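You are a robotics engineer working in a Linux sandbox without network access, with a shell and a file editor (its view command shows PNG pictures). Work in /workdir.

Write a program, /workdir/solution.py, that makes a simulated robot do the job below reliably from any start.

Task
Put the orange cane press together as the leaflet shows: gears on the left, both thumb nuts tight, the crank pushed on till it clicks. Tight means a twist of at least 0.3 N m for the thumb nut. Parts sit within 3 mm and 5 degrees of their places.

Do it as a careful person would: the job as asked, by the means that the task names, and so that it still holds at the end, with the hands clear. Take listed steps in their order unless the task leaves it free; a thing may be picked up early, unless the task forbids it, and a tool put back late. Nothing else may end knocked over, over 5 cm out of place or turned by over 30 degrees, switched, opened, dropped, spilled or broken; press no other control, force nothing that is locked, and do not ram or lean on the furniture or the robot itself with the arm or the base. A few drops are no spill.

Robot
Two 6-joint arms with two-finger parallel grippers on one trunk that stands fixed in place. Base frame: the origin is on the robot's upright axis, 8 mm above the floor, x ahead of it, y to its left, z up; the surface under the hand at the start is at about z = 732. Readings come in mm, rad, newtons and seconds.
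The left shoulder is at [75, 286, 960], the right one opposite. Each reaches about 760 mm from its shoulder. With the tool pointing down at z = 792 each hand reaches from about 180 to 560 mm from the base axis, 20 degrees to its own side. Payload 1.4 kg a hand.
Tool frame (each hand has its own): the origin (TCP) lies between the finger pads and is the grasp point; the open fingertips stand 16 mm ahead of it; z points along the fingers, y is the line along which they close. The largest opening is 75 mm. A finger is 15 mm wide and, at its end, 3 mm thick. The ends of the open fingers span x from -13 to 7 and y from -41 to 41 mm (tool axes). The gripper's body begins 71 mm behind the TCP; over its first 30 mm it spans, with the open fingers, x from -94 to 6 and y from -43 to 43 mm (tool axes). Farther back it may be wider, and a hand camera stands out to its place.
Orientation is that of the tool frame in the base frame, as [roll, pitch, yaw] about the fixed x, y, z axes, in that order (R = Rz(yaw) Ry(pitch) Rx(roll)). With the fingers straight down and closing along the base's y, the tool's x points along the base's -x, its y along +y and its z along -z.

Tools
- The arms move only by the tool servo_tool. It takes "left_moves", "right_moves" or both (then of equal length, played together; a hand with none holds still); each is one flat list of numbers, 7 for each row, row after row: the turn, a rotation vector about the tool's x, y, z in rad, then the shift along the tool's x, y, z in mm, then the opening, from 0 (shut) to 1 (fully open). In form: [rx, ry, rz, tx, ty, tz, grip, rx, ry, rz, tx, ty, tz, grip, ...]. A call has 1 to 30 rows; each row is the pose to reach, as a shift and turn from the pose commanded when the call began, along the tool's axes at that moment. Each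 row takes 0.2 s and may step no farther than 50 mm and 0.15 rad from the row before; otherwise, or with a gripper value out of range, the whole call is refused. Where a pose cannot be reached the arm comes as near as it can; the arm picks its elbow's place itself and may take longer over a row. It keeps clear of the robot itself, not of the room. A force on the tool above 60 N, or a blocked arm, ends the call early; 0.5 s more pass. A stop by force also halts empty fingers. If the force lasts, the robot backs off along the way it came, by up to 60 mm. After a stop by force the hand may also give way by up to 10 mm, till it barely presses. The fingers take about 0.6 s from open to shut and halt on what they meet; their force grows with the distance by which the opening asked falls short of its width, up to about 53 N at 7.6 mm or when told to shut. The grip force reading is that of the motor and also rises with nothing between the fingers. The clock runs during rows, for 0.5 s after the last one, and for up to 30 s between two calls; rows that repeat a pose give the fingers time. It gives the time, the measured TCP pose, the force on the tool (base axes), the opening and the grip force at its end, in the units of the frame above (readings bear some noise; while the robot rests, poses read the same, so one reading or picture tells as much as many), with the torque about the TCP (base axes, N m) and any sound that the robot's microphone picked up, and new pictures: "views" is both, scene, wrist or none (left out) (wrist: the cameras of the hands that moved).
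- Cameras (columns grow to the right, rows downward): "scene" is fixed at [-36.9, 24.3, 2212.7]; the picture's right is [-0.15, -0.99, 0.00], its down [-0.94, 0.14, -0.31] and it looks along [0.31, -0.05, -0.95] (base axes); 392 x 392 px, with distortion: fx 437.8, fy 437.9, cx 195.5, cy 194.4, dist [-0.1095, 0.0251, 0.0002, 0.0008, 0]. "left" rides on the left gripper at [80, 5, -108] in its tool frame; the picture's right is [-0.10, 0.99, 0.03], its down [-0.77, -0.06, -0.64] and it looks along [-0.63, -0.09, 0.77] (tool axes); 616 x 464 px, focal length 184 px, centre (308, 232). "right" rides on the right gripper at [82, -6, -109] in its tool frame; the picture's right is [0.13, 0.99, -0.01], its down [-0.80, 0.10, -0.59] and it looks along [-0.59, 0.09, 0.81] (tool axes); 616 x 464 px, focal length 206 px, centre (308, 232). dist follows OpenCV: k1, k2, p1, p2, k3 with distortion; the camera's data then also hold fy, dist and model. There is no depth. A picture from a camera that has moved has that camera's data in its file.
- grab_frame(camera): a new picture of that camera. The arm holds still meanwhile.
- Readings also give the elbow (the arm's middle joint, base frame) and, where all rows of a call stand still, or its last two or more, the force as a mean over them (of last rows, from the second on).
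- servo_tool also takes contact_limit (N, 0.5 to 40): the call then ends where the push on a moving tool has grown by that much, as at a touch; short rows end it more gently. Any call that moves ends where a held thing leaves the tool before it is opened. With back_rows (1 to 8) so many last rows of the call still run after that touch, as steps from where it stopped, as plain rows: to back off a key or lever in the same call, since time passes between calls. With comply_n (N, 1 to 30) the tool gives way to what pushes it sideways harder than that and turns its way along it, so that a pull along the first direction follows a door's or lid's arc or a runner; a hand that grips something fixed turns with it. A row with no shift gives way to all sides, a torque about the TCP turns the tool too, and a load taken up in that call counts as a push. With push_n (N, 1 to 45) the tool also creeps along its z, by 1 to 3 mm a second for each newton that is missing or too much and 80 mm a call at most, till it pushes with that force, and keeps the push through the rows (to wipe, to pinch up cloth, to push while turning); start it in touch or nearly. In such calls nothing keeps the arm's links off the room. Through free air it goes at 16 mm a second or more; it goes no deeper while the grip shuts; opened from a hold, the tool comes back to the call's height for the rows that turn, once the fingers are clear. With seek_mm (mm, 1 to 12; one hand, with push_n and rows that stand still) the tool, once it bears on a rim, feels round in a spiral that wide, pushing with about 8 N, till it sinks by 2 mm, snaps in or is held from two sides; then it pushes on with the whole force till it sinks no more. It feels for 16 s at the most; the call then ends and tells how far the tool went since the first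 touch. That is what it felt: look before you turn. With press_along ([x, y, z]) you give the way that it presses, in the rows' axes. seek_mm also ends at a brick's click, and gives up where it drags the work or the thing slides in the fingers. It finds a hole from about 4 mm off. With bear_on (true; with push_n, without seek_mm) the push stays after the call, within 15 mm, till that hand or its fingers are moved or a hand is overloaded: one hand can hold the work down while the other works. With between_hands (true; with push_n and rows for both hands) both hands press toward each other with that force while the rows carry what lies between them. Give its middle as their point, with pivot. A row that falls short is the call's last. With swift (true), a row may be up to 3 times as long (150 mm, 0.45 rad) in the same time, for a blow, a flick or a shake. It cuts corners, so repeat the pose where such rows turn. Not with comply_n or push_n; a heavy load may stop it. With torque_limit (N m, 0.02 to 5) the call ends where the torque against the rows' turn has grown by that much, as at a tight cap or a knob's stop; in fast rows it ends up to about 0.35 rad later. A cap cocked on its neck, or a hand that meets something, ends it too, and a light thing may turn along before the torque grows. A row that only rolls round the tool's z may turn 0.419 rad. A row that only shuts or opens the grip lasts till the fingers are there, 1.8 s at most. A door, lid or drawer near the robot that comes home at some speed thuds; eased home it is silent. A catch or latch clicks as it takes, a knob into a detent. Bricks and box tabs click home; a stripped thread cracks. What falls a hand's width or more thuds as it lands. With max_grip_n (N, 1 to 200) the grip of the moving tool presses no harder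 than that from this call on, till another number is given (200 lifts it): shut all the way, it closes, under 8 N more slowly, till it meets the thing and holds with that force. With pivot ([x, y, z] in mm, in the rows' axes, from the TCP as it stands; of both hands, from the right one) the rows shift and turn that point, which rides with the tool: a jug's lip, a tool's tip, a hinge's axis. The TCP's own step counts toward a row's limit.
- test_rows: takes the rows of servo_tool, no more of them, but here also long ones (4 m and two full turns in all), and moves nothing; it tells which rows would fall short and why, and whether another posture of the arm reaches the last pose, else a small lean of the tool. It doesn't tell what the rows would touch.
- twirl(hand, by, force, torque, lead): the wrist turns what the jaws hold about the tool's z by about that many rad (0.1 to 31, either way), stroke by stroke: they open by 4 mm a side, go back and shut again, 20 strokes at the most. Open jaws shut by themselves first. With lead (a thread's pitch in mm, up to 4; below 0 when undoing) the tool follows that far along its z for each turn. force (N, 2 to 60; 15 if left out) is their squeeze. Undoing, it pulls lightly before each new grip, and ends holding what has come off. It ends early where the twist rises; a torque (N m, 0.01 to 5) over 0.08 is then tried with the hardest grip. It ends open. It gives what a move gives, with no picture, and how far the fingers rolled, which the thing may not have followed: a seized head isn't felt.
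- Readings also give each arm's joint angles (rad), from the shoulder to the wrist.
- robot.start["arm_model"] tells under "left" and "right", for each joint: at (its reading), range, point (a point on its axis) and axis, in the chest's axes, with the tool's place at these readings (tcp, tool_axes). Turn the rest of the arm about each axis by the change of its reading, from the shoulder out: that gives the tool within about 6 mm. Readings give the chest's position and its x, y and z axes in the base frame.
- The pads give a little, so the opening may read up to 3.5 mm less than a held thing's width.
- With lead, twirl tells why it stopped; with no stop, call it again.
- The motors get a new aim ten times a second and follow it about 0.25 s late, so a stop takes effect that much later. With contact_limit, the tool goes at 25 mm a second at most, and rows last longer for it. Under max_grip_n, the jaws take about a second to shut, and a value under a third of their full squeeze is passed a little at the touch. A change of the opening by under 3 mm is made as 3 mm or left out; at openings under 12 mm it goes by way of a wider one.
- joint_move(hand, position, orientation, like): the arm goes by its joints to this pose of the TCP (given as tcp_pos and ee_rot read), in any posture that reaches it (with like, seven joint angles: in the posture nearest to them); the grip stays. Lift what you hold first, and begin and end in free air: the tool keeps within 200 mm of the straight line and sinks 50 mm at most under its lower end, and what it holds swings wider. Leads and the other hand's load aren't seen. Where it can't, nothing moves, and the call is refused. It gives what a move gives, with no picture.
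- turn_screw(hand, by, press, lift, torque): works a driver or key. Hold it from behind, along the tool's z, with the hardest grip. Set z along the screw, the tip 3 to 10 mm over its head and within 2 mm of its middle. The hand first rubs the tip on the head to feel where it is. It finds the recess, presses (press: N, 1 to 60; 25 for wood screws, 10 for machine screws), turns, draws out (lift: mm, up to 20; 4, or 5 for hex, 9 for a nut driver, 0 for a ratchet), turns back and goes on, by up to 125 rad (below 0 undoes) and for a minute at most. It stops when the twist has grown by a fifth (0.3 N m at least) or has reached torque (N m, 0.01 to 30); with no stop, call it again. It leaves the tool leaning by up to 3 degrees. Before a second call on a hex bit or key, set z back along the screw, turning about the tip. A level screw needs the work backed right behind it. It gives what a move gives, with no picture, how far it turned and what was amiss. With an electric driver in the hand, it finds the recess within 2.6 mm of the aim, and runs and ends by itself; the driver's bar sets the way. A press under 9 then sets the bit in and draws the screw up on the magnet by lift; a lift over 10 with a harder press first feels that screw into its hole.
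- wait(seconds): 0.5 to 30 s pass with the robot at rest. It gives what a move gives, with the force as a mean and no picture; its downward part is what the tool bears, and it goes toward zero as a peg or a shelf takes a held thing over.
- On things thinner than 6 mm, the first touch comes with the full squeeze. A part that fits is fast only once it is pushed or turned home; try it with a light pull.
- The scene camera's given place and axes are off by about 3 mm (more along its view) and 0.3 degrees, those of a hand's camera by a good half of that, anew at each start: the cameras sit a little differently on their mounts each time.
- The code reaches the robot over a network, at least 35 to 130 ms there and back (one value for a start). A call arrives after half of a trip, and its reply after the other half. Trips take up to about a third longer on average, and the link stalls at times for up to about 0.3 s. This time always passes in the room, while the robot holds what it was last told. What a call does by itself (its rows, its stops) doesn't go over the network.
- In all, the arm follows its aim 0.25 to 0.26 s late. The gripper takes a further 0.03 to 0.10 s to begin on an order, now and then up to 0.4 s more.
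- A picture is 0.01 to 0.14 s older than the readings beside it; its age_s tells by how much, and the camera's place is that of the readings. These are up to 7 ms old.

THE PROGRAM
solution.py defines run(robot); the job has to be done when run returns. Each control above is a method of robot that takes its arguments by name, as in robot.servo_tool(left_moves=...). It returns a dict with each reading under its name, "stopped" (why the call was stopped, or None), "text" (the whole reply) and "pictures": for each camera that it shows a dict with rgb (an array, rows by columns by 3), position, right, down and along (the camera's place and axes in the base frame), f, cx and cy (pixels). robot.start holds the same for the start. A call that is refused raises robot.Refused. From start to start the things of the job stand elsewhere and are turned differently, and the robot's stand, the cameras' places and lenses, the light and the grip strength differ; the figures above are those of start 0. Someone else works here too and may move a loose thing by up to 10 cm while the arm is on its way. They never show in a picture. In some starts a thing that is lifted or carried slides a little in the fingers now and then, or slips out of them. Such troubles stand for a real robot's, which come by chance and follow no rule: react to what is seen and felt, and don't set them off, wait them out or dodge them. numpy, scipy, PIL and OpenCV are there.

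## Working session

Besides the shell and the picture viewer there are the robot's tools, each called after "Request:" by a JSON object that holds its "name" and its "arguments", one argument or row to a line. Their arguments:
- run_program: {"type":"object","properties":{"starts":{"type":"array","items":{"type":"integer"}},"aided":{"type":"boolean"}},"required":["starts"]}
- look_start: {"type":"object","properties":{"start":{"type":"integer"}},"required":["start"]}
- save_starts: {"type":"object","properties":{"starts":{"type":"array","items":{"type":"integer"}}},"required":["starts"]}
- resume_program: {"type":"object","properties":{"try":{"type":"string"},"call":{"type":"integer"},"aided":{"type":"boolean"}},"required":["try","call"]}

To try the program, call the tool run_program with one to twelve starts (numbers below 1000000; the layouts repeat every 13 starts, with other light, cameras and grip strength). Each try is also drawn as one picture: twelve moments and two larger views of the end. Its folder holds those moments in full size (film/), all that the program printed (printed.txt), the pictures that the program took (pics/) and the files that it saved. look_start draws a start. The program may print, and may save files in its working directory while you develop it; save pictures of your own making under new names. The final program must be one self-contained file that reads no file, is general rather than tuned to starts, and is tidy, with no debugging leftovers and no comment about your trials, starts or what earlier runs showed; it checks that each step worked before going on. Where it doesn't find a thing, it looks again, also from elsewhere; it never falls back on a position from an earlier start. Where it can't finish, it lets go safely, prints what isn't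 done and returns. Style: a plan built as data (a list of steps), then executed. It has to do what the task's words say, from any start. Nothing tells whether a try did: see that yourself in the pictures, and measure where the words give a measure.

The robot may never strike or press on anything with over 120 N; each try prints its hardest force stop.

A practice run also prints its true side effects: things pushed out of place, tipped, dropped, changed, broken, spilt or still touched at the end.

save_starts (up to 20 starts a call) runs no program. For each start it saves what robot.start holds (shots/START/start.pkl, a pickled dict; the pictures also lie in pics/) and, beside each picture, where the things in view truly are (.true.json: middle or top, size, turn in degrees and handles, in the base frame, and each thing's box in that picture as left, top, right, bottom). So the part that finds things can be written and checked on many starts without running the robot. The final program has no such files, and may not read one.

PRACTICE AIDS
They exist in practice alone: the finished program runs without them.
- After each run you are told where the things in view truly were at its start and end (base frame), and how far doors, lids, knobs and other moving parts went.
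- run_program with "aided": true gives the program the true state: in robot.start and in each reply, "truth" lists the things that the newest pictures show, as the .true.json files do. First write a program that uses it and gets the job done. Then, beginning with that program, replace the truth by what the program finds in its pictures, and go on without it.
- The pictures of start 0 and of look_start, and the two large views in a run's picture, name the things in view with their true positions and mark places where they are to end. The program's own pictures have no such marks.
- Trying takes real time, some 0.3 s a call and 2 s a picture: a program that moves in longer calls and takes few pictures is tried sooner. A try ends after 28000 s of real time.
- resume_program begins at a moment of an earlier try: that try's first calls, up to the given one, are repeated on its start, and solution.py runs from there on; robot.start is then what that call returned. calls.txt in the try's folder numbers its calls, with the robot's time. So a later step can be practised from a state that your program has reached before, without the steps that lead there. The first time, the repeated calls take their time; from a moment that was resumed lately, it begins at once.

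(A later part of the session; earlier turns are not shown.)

```bash
cd /workdir; cat src/p3_vision.py src/p4_things.py
```

```text
# --------------------------------------------------------------------------------------- vision

RANDOM = np.random.default_rng(0)


def ramp(values, no, yes):
    """-1 at `no` and before it, +1 at `yes` and beyond it."""
    return np.clip((values - no) / (yes - no), 0, 1) * 2 - 1


def sample(image, uv):
    """The image's values at the places uv (rows of pixel pairs); zero outside of it."""
    return cv2.remap(image, np.clip(uv, -9, 9999).astype(np.float32), None, cv2.INTER_LINEAR)


class View:
    """One picture with its lens. `pose` is a function, as the camera's place is learnt over time."""

    def __init__(self, picture, pose, unknowns, blockers):
        self.rgb, self.pose, self.unknowns, self.blockers = picture["rgb"], pose, unknowns, blockers
        self.focal = np.array([picture["f"], picture.get("fy", picture["f"])])
        self.centre = np.array([picture["cx"], picture["cy"]]) - 0.5
        self.distortion = picture.get("dist")
        self.size = self.rgb.shape[:2]
        fine = cv2.resize(np.sqrt(self.rgb.astype(np.float32) + 8) * 16, None, fx=2, fy=2, interpolation=cv2.INTER_CUBIC)
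        self.fine = fine = cv2.GaussianBlur(fine, (0, 0), 1.0)
        gx, gy = cv2.Sobel(fine, -1, 1, 0, scale=0.25), cv2.Sobel(fine, -1, 0, 1, scale=0.25)
        self.tensor = np.dstack([(gx * gx - gy * gy).mean(2), 2 * (gx * gy).mean(2)])
        self.grain = math.sqrt(np.median(norm(self.tensor[::7, ::7])))
        self.faint = 2.0 + 2.5 * self.grain
        self.edge_maps, self.colour_maps = {}, {}

    def project(self, points):
        p = points[..., :2] / np.maximum(points[..., 2:], 1)
        if self.distortion is not None:
            k1, k2, p1, p2, k3 = self.distortion
            x, y = p[..., 0], p[..., 1]
            r = np.minimum(x * x + y * y, 1.5)
            gain = 1 + r * (k1 + r * (k2 + r * k3))
            p = np.stack([x * gain + 2 * p1 * x * y + p2 * (r + 2 * x * x),
                          y * gain + 2 * p2 * x * y + p1 * (r + 2 * y * y)], -1)
        return p * self.focal + self.centre

    def contains(self, uv):
        return ((uv > 2) & (uv < np.array(self.size[::-1]) - 3)).all(-1)

    def cover(self, bodies):
        """The pixels that these (shape, pose) pairs fill."""
        mask = np.zeros(self.size, np.uint8)
        to_camera = inv(self.pose())
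        for shape, T in bodies:
            for hull in shape.hulls:
                points = apply(to_camera @ T, hull.points)
                ahead, behind = points[points[:, 2] >= 5], points[points[:, 2] < 5, None]
                cuts = ahead + (behind - ahead) * (5 - ahead[:, 2:]) / (behind - ahead)[..., 2:]
                if len(ahead):
                    uv = self.project(np.vstack([ahead, cuts.reshape(-1, 3)]))
                    cv2.fillConvexPoly(mask, cv2.convexHull(np.clip(uv, -2e4, 2e4).round().astype(np.int32)), 1)
        return mask

    def learn_colours(self, table):
        """Rates each pixel for each colour, against the grey of the pixels that should be table."""
        level = np.log(cv2.GaussianBlur(self.rgb.astype(np.float32), (0, 0), 0.6) + 10)
        small, table = level[2::4, 2::4], table[2::4, 2::4] > 0
        if table.sum() < 50:
            table = small.mean(2) > np.median(small)
        warmth = small[..., 0] - small[..., 2]
        table &= np.abs(warmth - np.percentile(warmth[table], 30, method="nearest")) < 0.12
        local = np.median(small[table], 0)
        for limit, reach in ((0.5, 14), (0.2, 7)):
            weight = (table & (np.abs((small - local).mean(2)) < limit)).astype(np.float32)
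            total, share = (cv2.GaussianBlur(a, (0, 0), reach) for a in (weight[..., None] * small, weight))
            local = (total + 0.01 * local) / (share[..., None] + 0.01)
        r, g, b = np.moveaxis(level - cv2.resize(local, self.size[::-1]), 2, 0)
        light = (r + g + b) / 3
        warm, red = ramp(r - b, 0.25, 0.6), ramp((r - g) / np.maximum(r - b, 0.1), 0.5, 0.7)
        tint = np.maximum(np.abs(r - b), np.abs(r - g))
        rough = np.sqrt(cv2.resize(norm(self.tensor), self.size[::-1], interpolation=cv2.INTER_AREA)) / self.faint
        maps = {"warm": warm, "red": np.minimum(warm, red), "yellow": np.minimum(warm, -red),
                "green": ramp(g - np.maximum(r, b), 0.05, 0.25), "blue": ramp(b - np.maximum(r, g), 0.1, 0.35),
                "dark": np.minimum(ramp(light, -0.25, -0.6), ramp(tint, 0.9, 0.5)),
                "white": np.min([ramp(light, -0.9, -0.45), ramp(tint, 0.7, 0.35),
                                 np.maximum(ramp(light, -0.1, 0.25), ramp(r - b, -0.04, 0.09))], 0),
                "print": ramp(cv2.GaussianBlur(rough, (0, 0), 3), 0.6, 1.6),
                "table": np.min([ramp(np.abs(light), 0.3, 0.08), ramp(tint, 0.25, 0.08), ramp(rough, 2.0, 0.8)], 0)}
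        self.colour_maps = {name: np.round(127 * (rating + 1)).astype(np.uint8) for name, rating in maps.items()}

    def colour(self, name, uv):
        return sample(self.colour_maps[name], uv) / 127 - 1

    def edge_map(self, blur):
        """Thinned edges as vectors of twice their normal's angle, spread over `blur` pixels."""
        if blur not in self.edge_maps:
            tensor = cv2.resize(self.tensor, self.size[::-1], interpolation=cv2.INTER_AREA)
            power = norm(tensor) + 1e-6
            thinned = tensor * ((power / cv2.dilate(power, np.ones((3, 3))))**2 / (power + self.faint**2))[..., None]
            self.edge_maps[blur] = cv2.GaussianBlur(thinned, (0, 0), blur) * math.hypot(1.1, 1.5 * blur)
        return self.edge_maps[blur]

    def edge_pixels(self, C, edges):
        """Places, unit normals and lengths in the picture of edge pieces with the pose C in the camera."""
        uv = self.project(apply(C, edges[:, 0]))
        along = self.project(apply(C, edges[:, 0] + 0.1 * edges[:, 1])) - uv
        return uv, unit(along[:, ::-1] * (-1, 1)), 10 * norm(along)

    def nearest_edges(self, uv, normals, reach):
        """Distance to the likeliest edge along each normal, and how clear that edge is (0 to 1)."""
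        steps = np.arange(-reach - 1, reach + 1.01, 0.5)
        across = (uv[:, None] + steps[:, None] * normals[:, None]) * 2 + 0.5
        profile = np.mean([sample(self.fine, across + normals[:, None, ::-1] * (k, -k)) for k in np.linspace(-4.8, 4.8, 5)], 0)
        parallel = np.maximum((unit(sample(self.tensor, across[:, 1:-1])) * doubled(normals)[:, None]).sum(2), 0)
        strength = norm(profile[:, 2:] - profile[:, :-2]) / math.sqrt(3)
        before, at, after, steps = strength[:, :-2], strength[:, 1:-1], strength[:, 2:], steps[2:-2]
        clear = ((at >= before) & (at > after)) * parallel[:, 1:-1]**2 * at**2 / (at**2 + (0.6 + self.grain)**2)
        best = np.arange(len(uv)), (clear * at**0.3 * np.exp(-(steps / reach)**2)).argmax(1)
        before, at, after, clear = before[best], at[best], after[best], clear[best]
        return steps[best[1]] + 0.25 * (clear > 0) * (before - after) / np.minimum(before - 2 * at + after, -1e-6), clear


def doubled(normals):
    return np.stack([normals[..., 0]**2 - normals[..., 1]**2, 2 * normals[..., 0] * normals[..., 1]], -1)


def in_sight(eye, points, bodies):
    """Which points no body hides from the eye. Bodies are (shape, pose, margin)."""
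    free = np.ones(len(points), bool)
    rays, lengths = unit(points - eye), norm(points - eye)
    for shape, T, margin in bodies:
        middle = apply(T, [shape.centre])[0] - eye
        passing = norm(middle - np.clip(rays @ middle, 0, lengths)[:, None] * rays)
        i = np.flatnonzero(free & (passing < 1.1 * shape.radius + 2 * margin))
        if len(i):
            local = apply(inv(T), np.vstack([eye, points[i]]))
            free[i] = ~shape.hides(local[0], local[1:], margin)
    return free


class Outline:
    """What a view should show of a shape near one pose. It rates poses near that one."""

    def __init__(self, view, shape, C, bodies=(), most=150, open_pixels=None):
        self.view, self.open_pixels = view, open_pixels
        eye = origin(inv(C))
        edges, (points, squarely, colours) = shape.edges_seen(eye, most), shape.faces_seen(eye, 80)
        _, normals, lengths = view.edge_pixels(C, edges)
        shown, tinted = (in_sight(np.zeros(3), apply(C, p), bodies) & (apply(C, p)[:, 2] > 20) for p in (edges[:, 0], points))
        lengths = np.minimum(lengths, 3 * np.median(lengths)) * edges[:, 4, 2] if len(edges) else lengths
        self.edges, self.normals = edges[shown], doubled(normals[shown])
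        self.length = lengths.sum() + 1e-9
        self.edge_weights = lengths[shown] / self.length
        self.points, self.colours = points[tinted], colours[tinted]
        self.point_weights = squarely[tinted] / (squarely.sum() + 1e-9)
        self.pixels_per_mm = view.focal[0] / max(30, apply(C, [shape.centre])[0, 2])

    def usable(self, uv):
        return self.view.contains(uv) * (1 if self.open_pixels is None else sample(self.open_pixels, uv))

    def share(self, C):
        """The part of the outline that is in sight."""
        if len(self.edges) < 8:
            return 0.0
        return float(self.usable(self.view.project(apply(C[None], self.edges[:, 0])))[0] @ self.edge_weights)

    def rate(self, poses, blur):
        """Evidence for each pose in the camera: about 1 if all fits, below 0 if little does."""
        if len(self.edges) < 8:
            return np.zeros(len(poses))
        uv = self.view.project(apply(poses, self.edges[:, 0]))
        match = np.clip((sample(self.view.edge_map(blur), uv) * self.normals).sum(2), 0, 1)
        return ((1.6 * match - 0.2) * self.usable(uv)) @ self.edge_weights + 0.5 * self.rate_colours(poses, 0.3)

    def rate_colours(self, poses, par):
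        rating = np.zeros(len(poses))
        for name in np.unique(self.colours):
            uv = self.view.project(apply(poses, self.points[self.colours == name]))
            rating += ((self.view.colour(name, uv) - par) * self.usable(uv)) @ self.point_weights[self.colours == name]
        return rating

    def hits(self, C):
        """The pixels along the outline, and how well each lies on an edge."""
        uv, normals, _ = self.view.edge_pixels(C, self.edges)
        offsets, clear = self.view.nearest_edges(uv, normals, 1.5)
        slack = self.edges[:, 4, 1] * self.pixels_per_mm
        return uv, clear * np.exp(-offsets**2 / (1.6 + 2 * slack**2)) * self.usable(uv[None])[0]

    def verdict(self, C, shaded=False):
        """The part of the outline that lies right on edges, less a share for wrong colours, which tell less in shade."""
        fault = (0.15 if shaded else 0.3) * min(self.rate_colours(C[None], 0)[0], 0)
        return (self.hits(C)[1] @ self.edge_weights + fault) / (self.share(C) + 0.03)


def blur_for(pixels):
    return 4 if pixels > 9 else 2 if pixels > 3 else 1


def search(rate, covariance, reach, count=300):
    """The twist with the best rating, found by drawing from a Gaussian that narrows round the best.

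    `rate` takes twists and their scatter in mm; `reach` turns rad into mm.
    """
    root = np.linalg.cholesky(covariance + 1e-12 * np.eye(6))
    scatter = norm(norm(root) * np.repeat([1, reach / 2], 3))
    draws = np.vstack([np.zeros(6), 1.3 * RANDOM.normal(size=(2 * count, 6))])
    for width in (0.5, 0.3, 0.17, 0.1, 0.05):
        merit = rate(draws @ root.T, 2 * width * scatter) - 0.004 * norm(draws)**2
        best = draws[np.argsort(-merit)[:max(2, int(count * width / 8))]]
        draws = np.vstack([best, best[RANDOM.integers(len(best), size=count)] + width * RANDOM.normal(size=(count, 6))])
    return root @ best[0]


def fit_edges(view, edges, C, start, prior, reaches=(3, 3, 2, 2, 1.5, 1.5)):
    """Refines a twist and a change of scale on the edges; gives them with their covariance."""
    def posed(v):
        return C @ twist(v[:6]) @ scaling(1 + v[6])

    v, stiffness = start, inv(prior)
    for reach in reaches:
        uv, normals, lengths = view.edge_pixels(posed(v), edges)
        offsets, clear = view.nearest_edges(uv, normals, reach)
        moved = view.project(apply(np.array([posed(v + 1e-5 * e) for e in np.eye(7)]), edges[:, 0]))
        slope = ((moved - uv) * normals).sum(2) / 1e-5
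        slack = edges[:, 4, 1] * view.focal[0] / apply(posed(v), edges[:, 0])[:, 2]
        weights = clear * view.contains(uv) * np.minimum(lengths, 6) / 8 / ((0.15 * reach + 0.2)**2 + slack**2)
        weights /= 1 + offsets**2 / ((0.3 * reach)**2 + slack**2)
        covariance = inv(stiffness + slope * weights @ slope.T)
        v = v + covariance @ (slope @ (weights * offsets) - stiffness @ v)
    return v, covariance
# ----------------------------------------------------------------------------- kinds of things

PAD = 8
LEANS = np.arange(-55, 56, 5) * DEG
ALL_ROUND = np.r_[LEANS, np.arange(60, 301, 10) * DEG]
ANY_TURN = np.arange(0, 360, 15) * DEG


def grips(point, closing, width, leans=LEANS, cost=0.0, half=(0, 0, 0)):
    """(tool pose, width, cost) for each lean about the y of `closing`, with the camera on either side.

    The middle of the pads lies at the point, or by `half` out from it towards the hand.
    """
    poses = closing @ turn("y", leans) @ POINTING_DOWN
    poses = shift(*(point - poses[:, :3, 2] * half).T) @ poses @ shift(z=-PAD)
    return [(T @ turn("z", flip), width, cost) for T in poses for flip in (0, math.pi)]


ALONG_Y, ALONG_X = np.eye(4), turn("z", math.pi / 2)


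@dataclass(eq=False)
class Kind:
    """`bulk` is the shape to keep clear of and `period` the range of turns on the table that look different.

    `rests` are the usual ways to lie there and `falls` the others. Let go within `tip` of one, the thing drops into it.
    It can be gripped as if it were turned by any of the `turns`: being round, or since the fingers square it up.
    Turned over by `flip`, it looks nearly the same but does not fit.
    """
    name: str
    shape: Shape
    grips: list = ()
    bulk: Shape = None
    period: float = math.pi
    rests: tuple = (np.eye(4),)
    falls: tuple = ()
    tip: float = 0.0
    flip: np.ndarray = None
    turns: tuple = (0,)
    turn_cost: float = 12.0
    scaled: bool = True
    weight: float = 0.2
    balance: tuple = (0, 0, 10)

    def __post_init__(self):
        self.bulk = self.bulk or self.shape


def bearing_kind(name, colour, weight, height, cradle_up, cradle_down):
    middle = np.array([0, 0, height / 2])
    holds = (grips(middle, ALONG_Y, 25, ALL_ROUND, 0.3, (10, 0, max(height / 2 - 10.5, 2.5)))
             + grips(middle, ALONG_Y, 25, ALL_ROUND, 0.0, (5, 0, max(height / 2 - 16, 0.5)))
             + grips(middle, ALONG_X, 40, ALL_ROUND, 2.0, (0, 0, max(height / 2 - 14, 1.5))))
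    falls = [shift(z=12.5) @ turn("x", side * math.pi / 2) @ shift(*-middle) for side in (1, -1)]
    falls += [shift(z=20) @ turn("y", side * math.pi / 2) @ shift(*-middle) for side in (1, -1)]
    flip = shift(z=height) @ turn("y", math.pi) if cradle_up != cradle_down else None
    falls += [flip] * (flip is not None)
    return Kind(name, bearing_shape(colour, height, cradle_up, cradle_down), holds, dark_shape(6, box(20, 12.5, (0, height))),
                falls=tuple(falls), tip=0.5 * math.atan2(25, height), flip=flip, turns=np.arange(-28, 29, 14) * DEG, weight=weight)


def roller_kind(colour, end):
    holds = [grip for roll in (-15, -8, 0, 8, 15) for y, cost in ((-14, 0.8), (6, 0.0), (24, 0.5)) for grip in
             grips((0, y, 0), turn("y", roll * DEG) @ ALONG_X, 44, LEANS[1::2], cost + (roll / 10)**2, abs(roll) / 6)]
    holds += grips((0, 80.5, 0), ALONG_Y, 12, LEANS[1::2], 6.0, 16.5)
    bulk = dark_shape(8, *(lathe([(a, r), (b, r)], "y", sides=8) for a, b, r in ((-44, 44, 23), (-end, 75, 6.5), (74, 87, 27))))
    return Kind(colour + " gear roller", Shape(roller_solids(colour, end), 3), holds, bulk, 2 * math.pi,
                (shift(z=REST_AXIS),), (shift(z=23.5),), weight=4.8, balance=(0, 6, 0))


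def pan_kind():
    holds = [grip for side in (-1, 1) for along in (-15, 0, 15) for grip in
             grips((side * 54, along, 16.5), ALONG_X, 2, cost=abs(along) / 40) + grips((along, side * 46, 16.5), ALONG_Y, 2, cost=abs(along) / 40)]
    return Kind("juice pan", pan_shape(), holds, weight=1.6)


def plate_kind():
    holds = [grip for y in (-13, 0, 13) for grip in grips((0, y, 19.5), ALONG_X, 15.5, cost=abs(y) / 8)]
    return Kind("top plate", plate_shape(), holds + grips((0, 0, 20.5), ALONG_Y, 43, cost=1.0), weight=2.0)


def nut_kind():
    holds = grips((0, 0, 9.5), ALONG_Y, NUT_WIDTH, ALL_ROUND, half=(1, 0, 3.5))
    falls = (shift(z=NUT_HEIGHT) @ turn("y", math.pi), *(shift(-side * 10, 0, NUT_WIDTH / 2) @ turn("y", side * math.pi / 2) for side in (1, -1)))
    return Kind("thumb nut", nut_shape(), holds, falls=falls, tip=22 * DEG, flip=shift(z=NUT_HEIGHT + 5) @ turn("y", math.pi),
                turns=ANY_TURN[:12], turn_cost=0.0)


def crank_kind():
    holds = [grip for z, cost in ((-23, 0.0), (-30, 0.8), (-45, 2.5)) for grip in grips((0, -24, z), ALONG_Y, 8, np.arange(0, 360, 7.5) * DEG, cost)]
    rests = tuple(shift(z=12) @ turn("y", side * math.pi / 2) for side in (1, -1))
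    return Kind("crank", crank_shape(), holds, None, 2 * math.pi, rests, weight=1.5, balance=(0, -28, -36))


FRAME = Kind("frame", frame_shape())
LEAFLET = Kind("leaflet", Shape([("print", prism([(-95, 0), (53, 265), (96, 0)], "y", (-210, 210)))], 8), scaled=False)
REST = Kind("roller rest", Shape(rest_solids(), 3), scaled=False)
GREEN, BLUE = roller_kind("green", GREEN_END), roller_kind("blue", BLUE_END)
PAN, PLATE, NUT, CRANK = pan_kind(), plate_kind(), nut_kind(), crank_kind()
BRASS = bearing_kind("brass bearing", "yellow", 1.0, BRASS_HEIGHT, 1, 0)
WHITE = bearing_kind("white bearing", "white", 0.5, WHITE_HEIGHT, 1, 1)
BLACK = bearing_kind("black bearing", "dark", 0.4, BLACK_HEIGHT, 0, 1)
ON_THE_TABLE = (NUT, NUT, PLATE, GREEN, BLUE, PAN, BLACK, BLACK, CRANK, BRASS, BRASS, WHITE, WHITE)
```

```bash
cd /workdir/dev; python3 mont.py 2 1 - ../runs/065_start509/pics/{453,458,461,466}_left.png; cat ../src/p2_shapes.py | sed -n 1,208p
```

```text
# --------------------------------------------------------------------------------- solid models

def box(x, y, z):
    """Corners of a box; a single number stands for the range from minus to plus that much."""
    return np.stack(grid(*[(-r, r) if np.isscalar(r) else r for r in (x, y, z)]), -1).astype(float)


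def prism(outline, axis, span):
    return np.array([np.insert(np.array(p, float), "xyz".index(axis), s) for s in span for p in outline])


def lathe(profile, axis, centre=(0, 0), sides=24):
    """Corners of a turned solid; the profile lists (place along the axis, radius)."""
    angles = (np.arange(sides) + 0.5) * 2 * math.pi / sides
    circle = np.c_[np.cos(angles), np.sin(angles)]
    return np.vstack([prism(circle * r + centre, axis, [s]) for s, r in profile])


class Shape:
    """A union of convex solids, each given as (colour, corners), with samples of its edges and faces."""

    def __init__(self, solids, step=2.5, holes=()):
        self.colours = [colour for colour, _ in solids]
        self.hulls = [ConvexHull(corners) for _, corners in solids]
        self.step, self.holes = step, holes
        planes = [h.equations[np.unique(h.equations.round(4), axis=0, return_index=True)[1]] for h in self.hulls]
        self.planes = np.vstack(planes).astype(np.float32)
        self.first_plane = np.cumsum([0] + [len(p) for p in planes[:-1]])
        self.corners = np.vstack([h.points for h in self.hulls])
        self.low, self.high = self.corners.min(0), self.corners.max(0)
        self.centre = (self.low + self.high) / 2
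        self.radius = norm(self.corners - self.centre).max()

    def distance(self, points):
        """A lower bound of each point's distance from the shape; below zero inside."""
        heights = self.planes[:, :3] @ points.astype(np.float32).T + self.planes[:, 3:]
        return np.min([part.max(0) for part in np.split(heights, self.first_plane[1:])], 0)

    def hides(self, eye, points, grown=-0.1):
        """Which points lie behind the shape, or in it, as seen from the eye."""
        height = (self.planes[:, :3] @ eye + self.planes[:, 3] - grown).astype(np.float32)
        climb = (points - eye).astype(np.float32) @ self.planes[:, :3].T
        climb[np.abs(climb) < 1e-6] = 1e-6
        crossing = -height / climb
        enters = np.maximum.reduceat(np.where(climb < 0, crossing, 0), self.first_plane, axis=1)
        leaves = np.minimum.reduceat(np.where(climb > 0, crossing, 1), self.first_plane, axis=1)
        return (enters < leaves).any(1)

    def edges(self):
        """Pieces of the union's edges: middle, extent, both faces' normals, and (sharp, slack, weight)."""
        rows = []
        for colour, hull in zip(self.colours, self.hulls):
            normals = hull.equations[:, :3]
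            for (i, k), j in np.ndenumerate(hull.neighbors):
                if j > i and normals[i] @ normals[j] < 0.9999:
                    a, b = hull.points[np.delete(hull.simplices[i], k)]
                    n = max(1, round(norm(b - a) / self.step))
                    marks = (normals[i] @ normals[j] < 0.8, EDGE_SLACK.get(colour, 0.0), 0)
                    rows += [(a + (b - a) * (t + 0.5) / n, (b - a) / n, normals[i], normals[j], marks) for t in range(n)]
        rows = np.array(rows)
        p, n1, n2 = rows[:, 0], rows[:, 2], rows[:, 3]
        cos = (n1 * n2).sum(1, keepdims=True)
        along1, along2, depth = unit(n1 * cos - n2), unit(n2 * cos - n1), np.where(cos < 0.5, 0.33, 0.02)
        covered1, covered2, goes_on1, goes_on2, buried = (self.distance(p + probe) < 0 for probe in (
            0.15 * n1 + 0.3 * along1, 0.15 * n2 + 0.3 * along2,
            -depth * n1 - 0.3 * along1, -depth * n2 - 0.3 * along2, 0.2 * unit(n1 + n2)))
        rows = rows[np.where(covered1 ^ covered2, buried | ~np.where(covered1, goes_on2, goes_on1),
                             ~(covered1 | buried | goes_on1 | goes_on2))]
        for centre, radius, facing in self.holes:
            rim = lathe([(centre[2], radius)], "z", centre[:2], 16)
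            extent = (np.roll(rim, -1, 0) - np.roll(rim, 1, 0)) / 2
            rows = np.vstack([rows, np.stack(np.broadcast_arrays(rim, extent, facing * Z, facing * Z, X), 1)])
        return rows

    def faces(self):
        """Points spread evenly over the surface, their normals and their colours."""
        triangles = np.vstack([h.points[h.simplices] for h in self.hulls])
        normals = np.vstack([h.equations[:, :3] for h in self.hulls])
        colours = np.repeat(self.colours, [len(h.simplices) for h in self.hulls])
        area = np.cumsum(norm(np.cross(triangles[:, 1] - triangles[:, 0], triangles[:, 2] - triangles[:, 0])))
        which = np.searchsorted(area, np.linspace(0, area[-1], 500, endpoint=False))
        points = np.einsum("nk,nkc->nc", np.random.default_rng(0).dirichlet([1, 1, 1], 500), triangles[which])
        outside = self.distance(points + 0.2 * normals[which]) > 0
        return points[outside], normals[which[outside]], colours[which[outside]]

    def skin(self):
        """Points that stand for the shape in tests of clearance."""
        points = np.vstack([self.corners, self.edges[:, 0], self.faces[0]])
        return points[np.unique(np.round(points / max(4, self.step)), axis=0, return_index=True)[1]]

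    def edges_seen(self, eye, most):
        rows = self.edges.copy()
        front1, front2 = (((eye - rows[:, 0]) * rows[:, k]).sum(1) > 0 for k in (2, 3))
        rows[:, 4, 2] = np.where(front1 ^ front2, 1.0, 0.35) / (1 + (200 * rows[:, 4, 1] / norm(eye - rows[:, 0]))**4)
        rows = rows[(front1 ^ front2) | (front1 & (rows[:, 4, 0] > 0))]
        stride = len(rows) // most + 1
        rows = rows[::stride] * np.array([1, stride, 1, 1, 1])[:, None]
        return rows[~self.hides(eye, rows[:, 0])]

    def faces_seen(self, eye, most):
        """Points on the faces in sight, how squarely they are seen and their colours."""
        points, normals, colours = self.faces
        squarely = (unit(eye - points) * normals).sum(1)
        i = np.flatnonzero((squarely > 0.15) & ~np.isin(colours, PLAIN))
        i = i[::len(i) // most + 1]
        i = i[~self.hides(eye, points[i])]
        return points[i], squarely[i], colours[i]


# Sizes of the press at scale 1. Its x points away from the robot and its y to the gears' side.
PLAIN = ("steel", "fluted")
EDGE_SLACK = {"green": 1.2, "blue": 1.2, "fluted": 0.4}
BASE_TOP, SLOT_FOOT, POST_TOP, STUD_TOP = 12, 46.5, 150, 175.3
CHEEK_Y, STUD_X = 58, 29
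BRASS_HEIGHT, WHITE_HEIGHT, BLACK_HEIGHT = 22, 46.2, 33.8
GREEN_AXIS = SLOT_FOOT + BRASS_HEIGHT
BLUE_AXIS = GREEN_AXIS + WHITE_HEIGHT
GREEN_END, BLUE_END, ROLLER_PLAY = 72, 99, 5
PLATE_THICKNESS, NUT_HEIGHT, NUT_WIDTH, HUB_LENGTH = 8, 17, 29, 20
THREAD_LENGTH, THREAD_PITCH = 8.4, 1.25
REST_AXIS, REST_SPACING, PAN_EDGE = 32.5, 36.5, 55


def frame_shape():
    solids = [("warm", box(72, 100, (1, BASE_TOP)))]
    for side in (-1, 1):
        cheek = (side * (CHEEK_Y - 7.5), side * (CHEEK_Y + 7.5))
        foot = [(-55, BASE_TOP), (55, BASE_TOP), (41.7, SLOT_FOOT), (-41.7, SLOT_FOOT)]
        post = np.array([(14.7, SLOT_FOOT), (41.7, SLOT_FOOT), (41.7, POST_TOP), (16.3, POST_TOP), (14.7, POST_TOP - 3)])
        solids += [("warm", prism(outline, "y", cheek)) for outline in (foot, post, post * (-1, 1))]
        solids += [("steel", lathe([(POST_TOP, 4), (STUD_TOP, 4)], "z", (-side * STUD_X, side * CHEEK_Y), 12)),
                   ("warm", box((side * 57.5, side * 62), 30, (BASE_TOP, 17.5)))]
    return Shape(solids, 3)


def bearing_shape(colour, height, cradle_up, cradle_down):
    solids = []
    cradle = [(0, 6.5), (3.4, 5.4), (5.9, 3.0), (8.4, 0), (14, 0)]
    for side in (-1, 1):
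        solids += [box((side * 14, side * 20), (y * 8.6, y * 12.5), (0, height)) for y in (-1, 1)]
        for piece in zip(cradle, cradle[1:]):
            outline = [(side * x, z) for x, depth in piece for z in (cradle_down * depth, height - cradle_up * depth)]
            solids.append(prism(outline, "y", (-12.5, 12.5)))
    return Shape([(colour, solid) for solid in solids], 1.5)


def roller_solids(colour, end, at=(0, 0)):
    return [("fluted", lathe([(-44, 19), (-41, 22), (41, 22), (44, 19)], "y", at, 20)),
            ("steel", lathe([(-end, 5), (1 - end, 6), (87.5, 6)], "y", at, 16)),
            (colour, lathe([(74.5, 23.5), (86.5, 23.5)], "y", at, 20))]


def rest_solids():
    rails = [box((x + side * 16.5, x + side * 22.5), 38, (8, 18)) for x in (-REST_SPACING, REST_SPACING) for side in (-1, 1)]
    return [("warm", solid) for solid in [box(68.5, 45.5, (0, 8))] + rails]


def pan_shape():
    def rim(inset):
        arc = (48, 39.6) + (7 - inset) * np.array([(1, 0), (0.71, 0.71), (0, 1)])
        return np.vstack([arc, arc[::-1] * (-1, 1), -arc, arc[::-1] * (1, -1)])

    outer, inner = rim(0), rim(2)
    walls = [prism([outer[k - 1], outer[k], inner[k], inner[k - 1]], "z", (1.5, 24)) for k in range(12)]
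    return Shape([("steel", solid) for solid in walls + [prism(inner, "z", (1.5, 2.7))]], 3)


def plate_shape():
    holes = [((side * STUD_X, -side * CHEEK_Y, PLATE_THICKNESS), 5.5, 1) for side in (-1, 1)]
    return Shape([("steel", box(43, 75, (0, PLATE_THICKNESS))), ("dark", box(7, 21.5, (PLATE_THICKNESS, 30)))], 3, holes)


def nut_shape():
    knob, collar = lathe([(5, 15), (NUT_HEIGHT, 15)], "z", sides=12), lathe([(0, 9), (5, 9)], "z", sides=12)
    return Shape([("red", knob), ("yellow", collar)], 2, [((0, 0, NUT_HEIGHT), 4.2, 1), ((0, 0, 0), 4.2, -1)])


def crank_shape():
    """The origin is the mouth of the hub; the arm hangs down."""
    arm = [(side * x, end) for side in (-1, 1) for x, z in ((11.4, 3.3), (10.2, 7.7), (7, 10.8), (2.7, 12)) for end in (z, -75.5 - z)]
    return Shape([("steel", lathe([(0, 12), (-HUB_LENGTH, 12)], "y")),
                  ("steel", prism(arm, "y", (-HUB_LENGTH, -28))),
                  ("yellow", lathe([(-28, 8.2), (-36.5, 11.8), (-88, 11.8), (-91, 10.2)], "y", (0, -76)))], 2)


@functools.lru_cache(maxsize=None)
def gripper_shape(opening):
    """Fingers and gripper body in the tool frame, at an opening in whole mm."""
    solids = [box((-84, -4), 43, (-84, -69)), box((-92, 6), opening / 2 + 24, (-71, -58)),
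              box((-94, -70), 16, (-104, -71)), lathe([(-84, 29), (-190, 29)], "z", (-44, 0), 12)]
    tip, neck, root = [(-3, 2, 16), (4, 2, 16)], [(6, 8, -12), (-26, 8, -12)], [(-50, 17, -36), (-50, 24, -58)]
    for side in (-1, 1):
        for piece in (tip + neck, neck + root + [(6, 24, -58)], root + [(-92, 24, -55), (-92, 24, -58)]):
            solids.append(np.array([(x, side * (opening / 2 + y), z) for x, thick, z in piece for y in (0, thick)]))
    return Shape([("dark", solid) for solid in solids], 7)


def dark_shape(step, *solids):
    return Shape([("dark", solid) for solid in solids], step)


LINK_SHAPES = (dark_shape(30, box(38, 42, (-35, 300))),
               dark_shape(25, box((-35, 60), 45, (-35, 90)), box((0, 275), 32, (28, 92))),
               dark_shape(15, box((-30, 105), 36, (-32, 40)), box((40, 108), 32, (40, 100))))
SHELF = dark_shape(50, box((-140, 168), 450, (804, 868)), lathe([(862, 45), (2000, 45)], "z", (-60, 0), 8))
```

View /workdir/dev/pics/m.png

```text
The path /workdir/dev/pics/m.png does not exist. Please provide a valid path.
```

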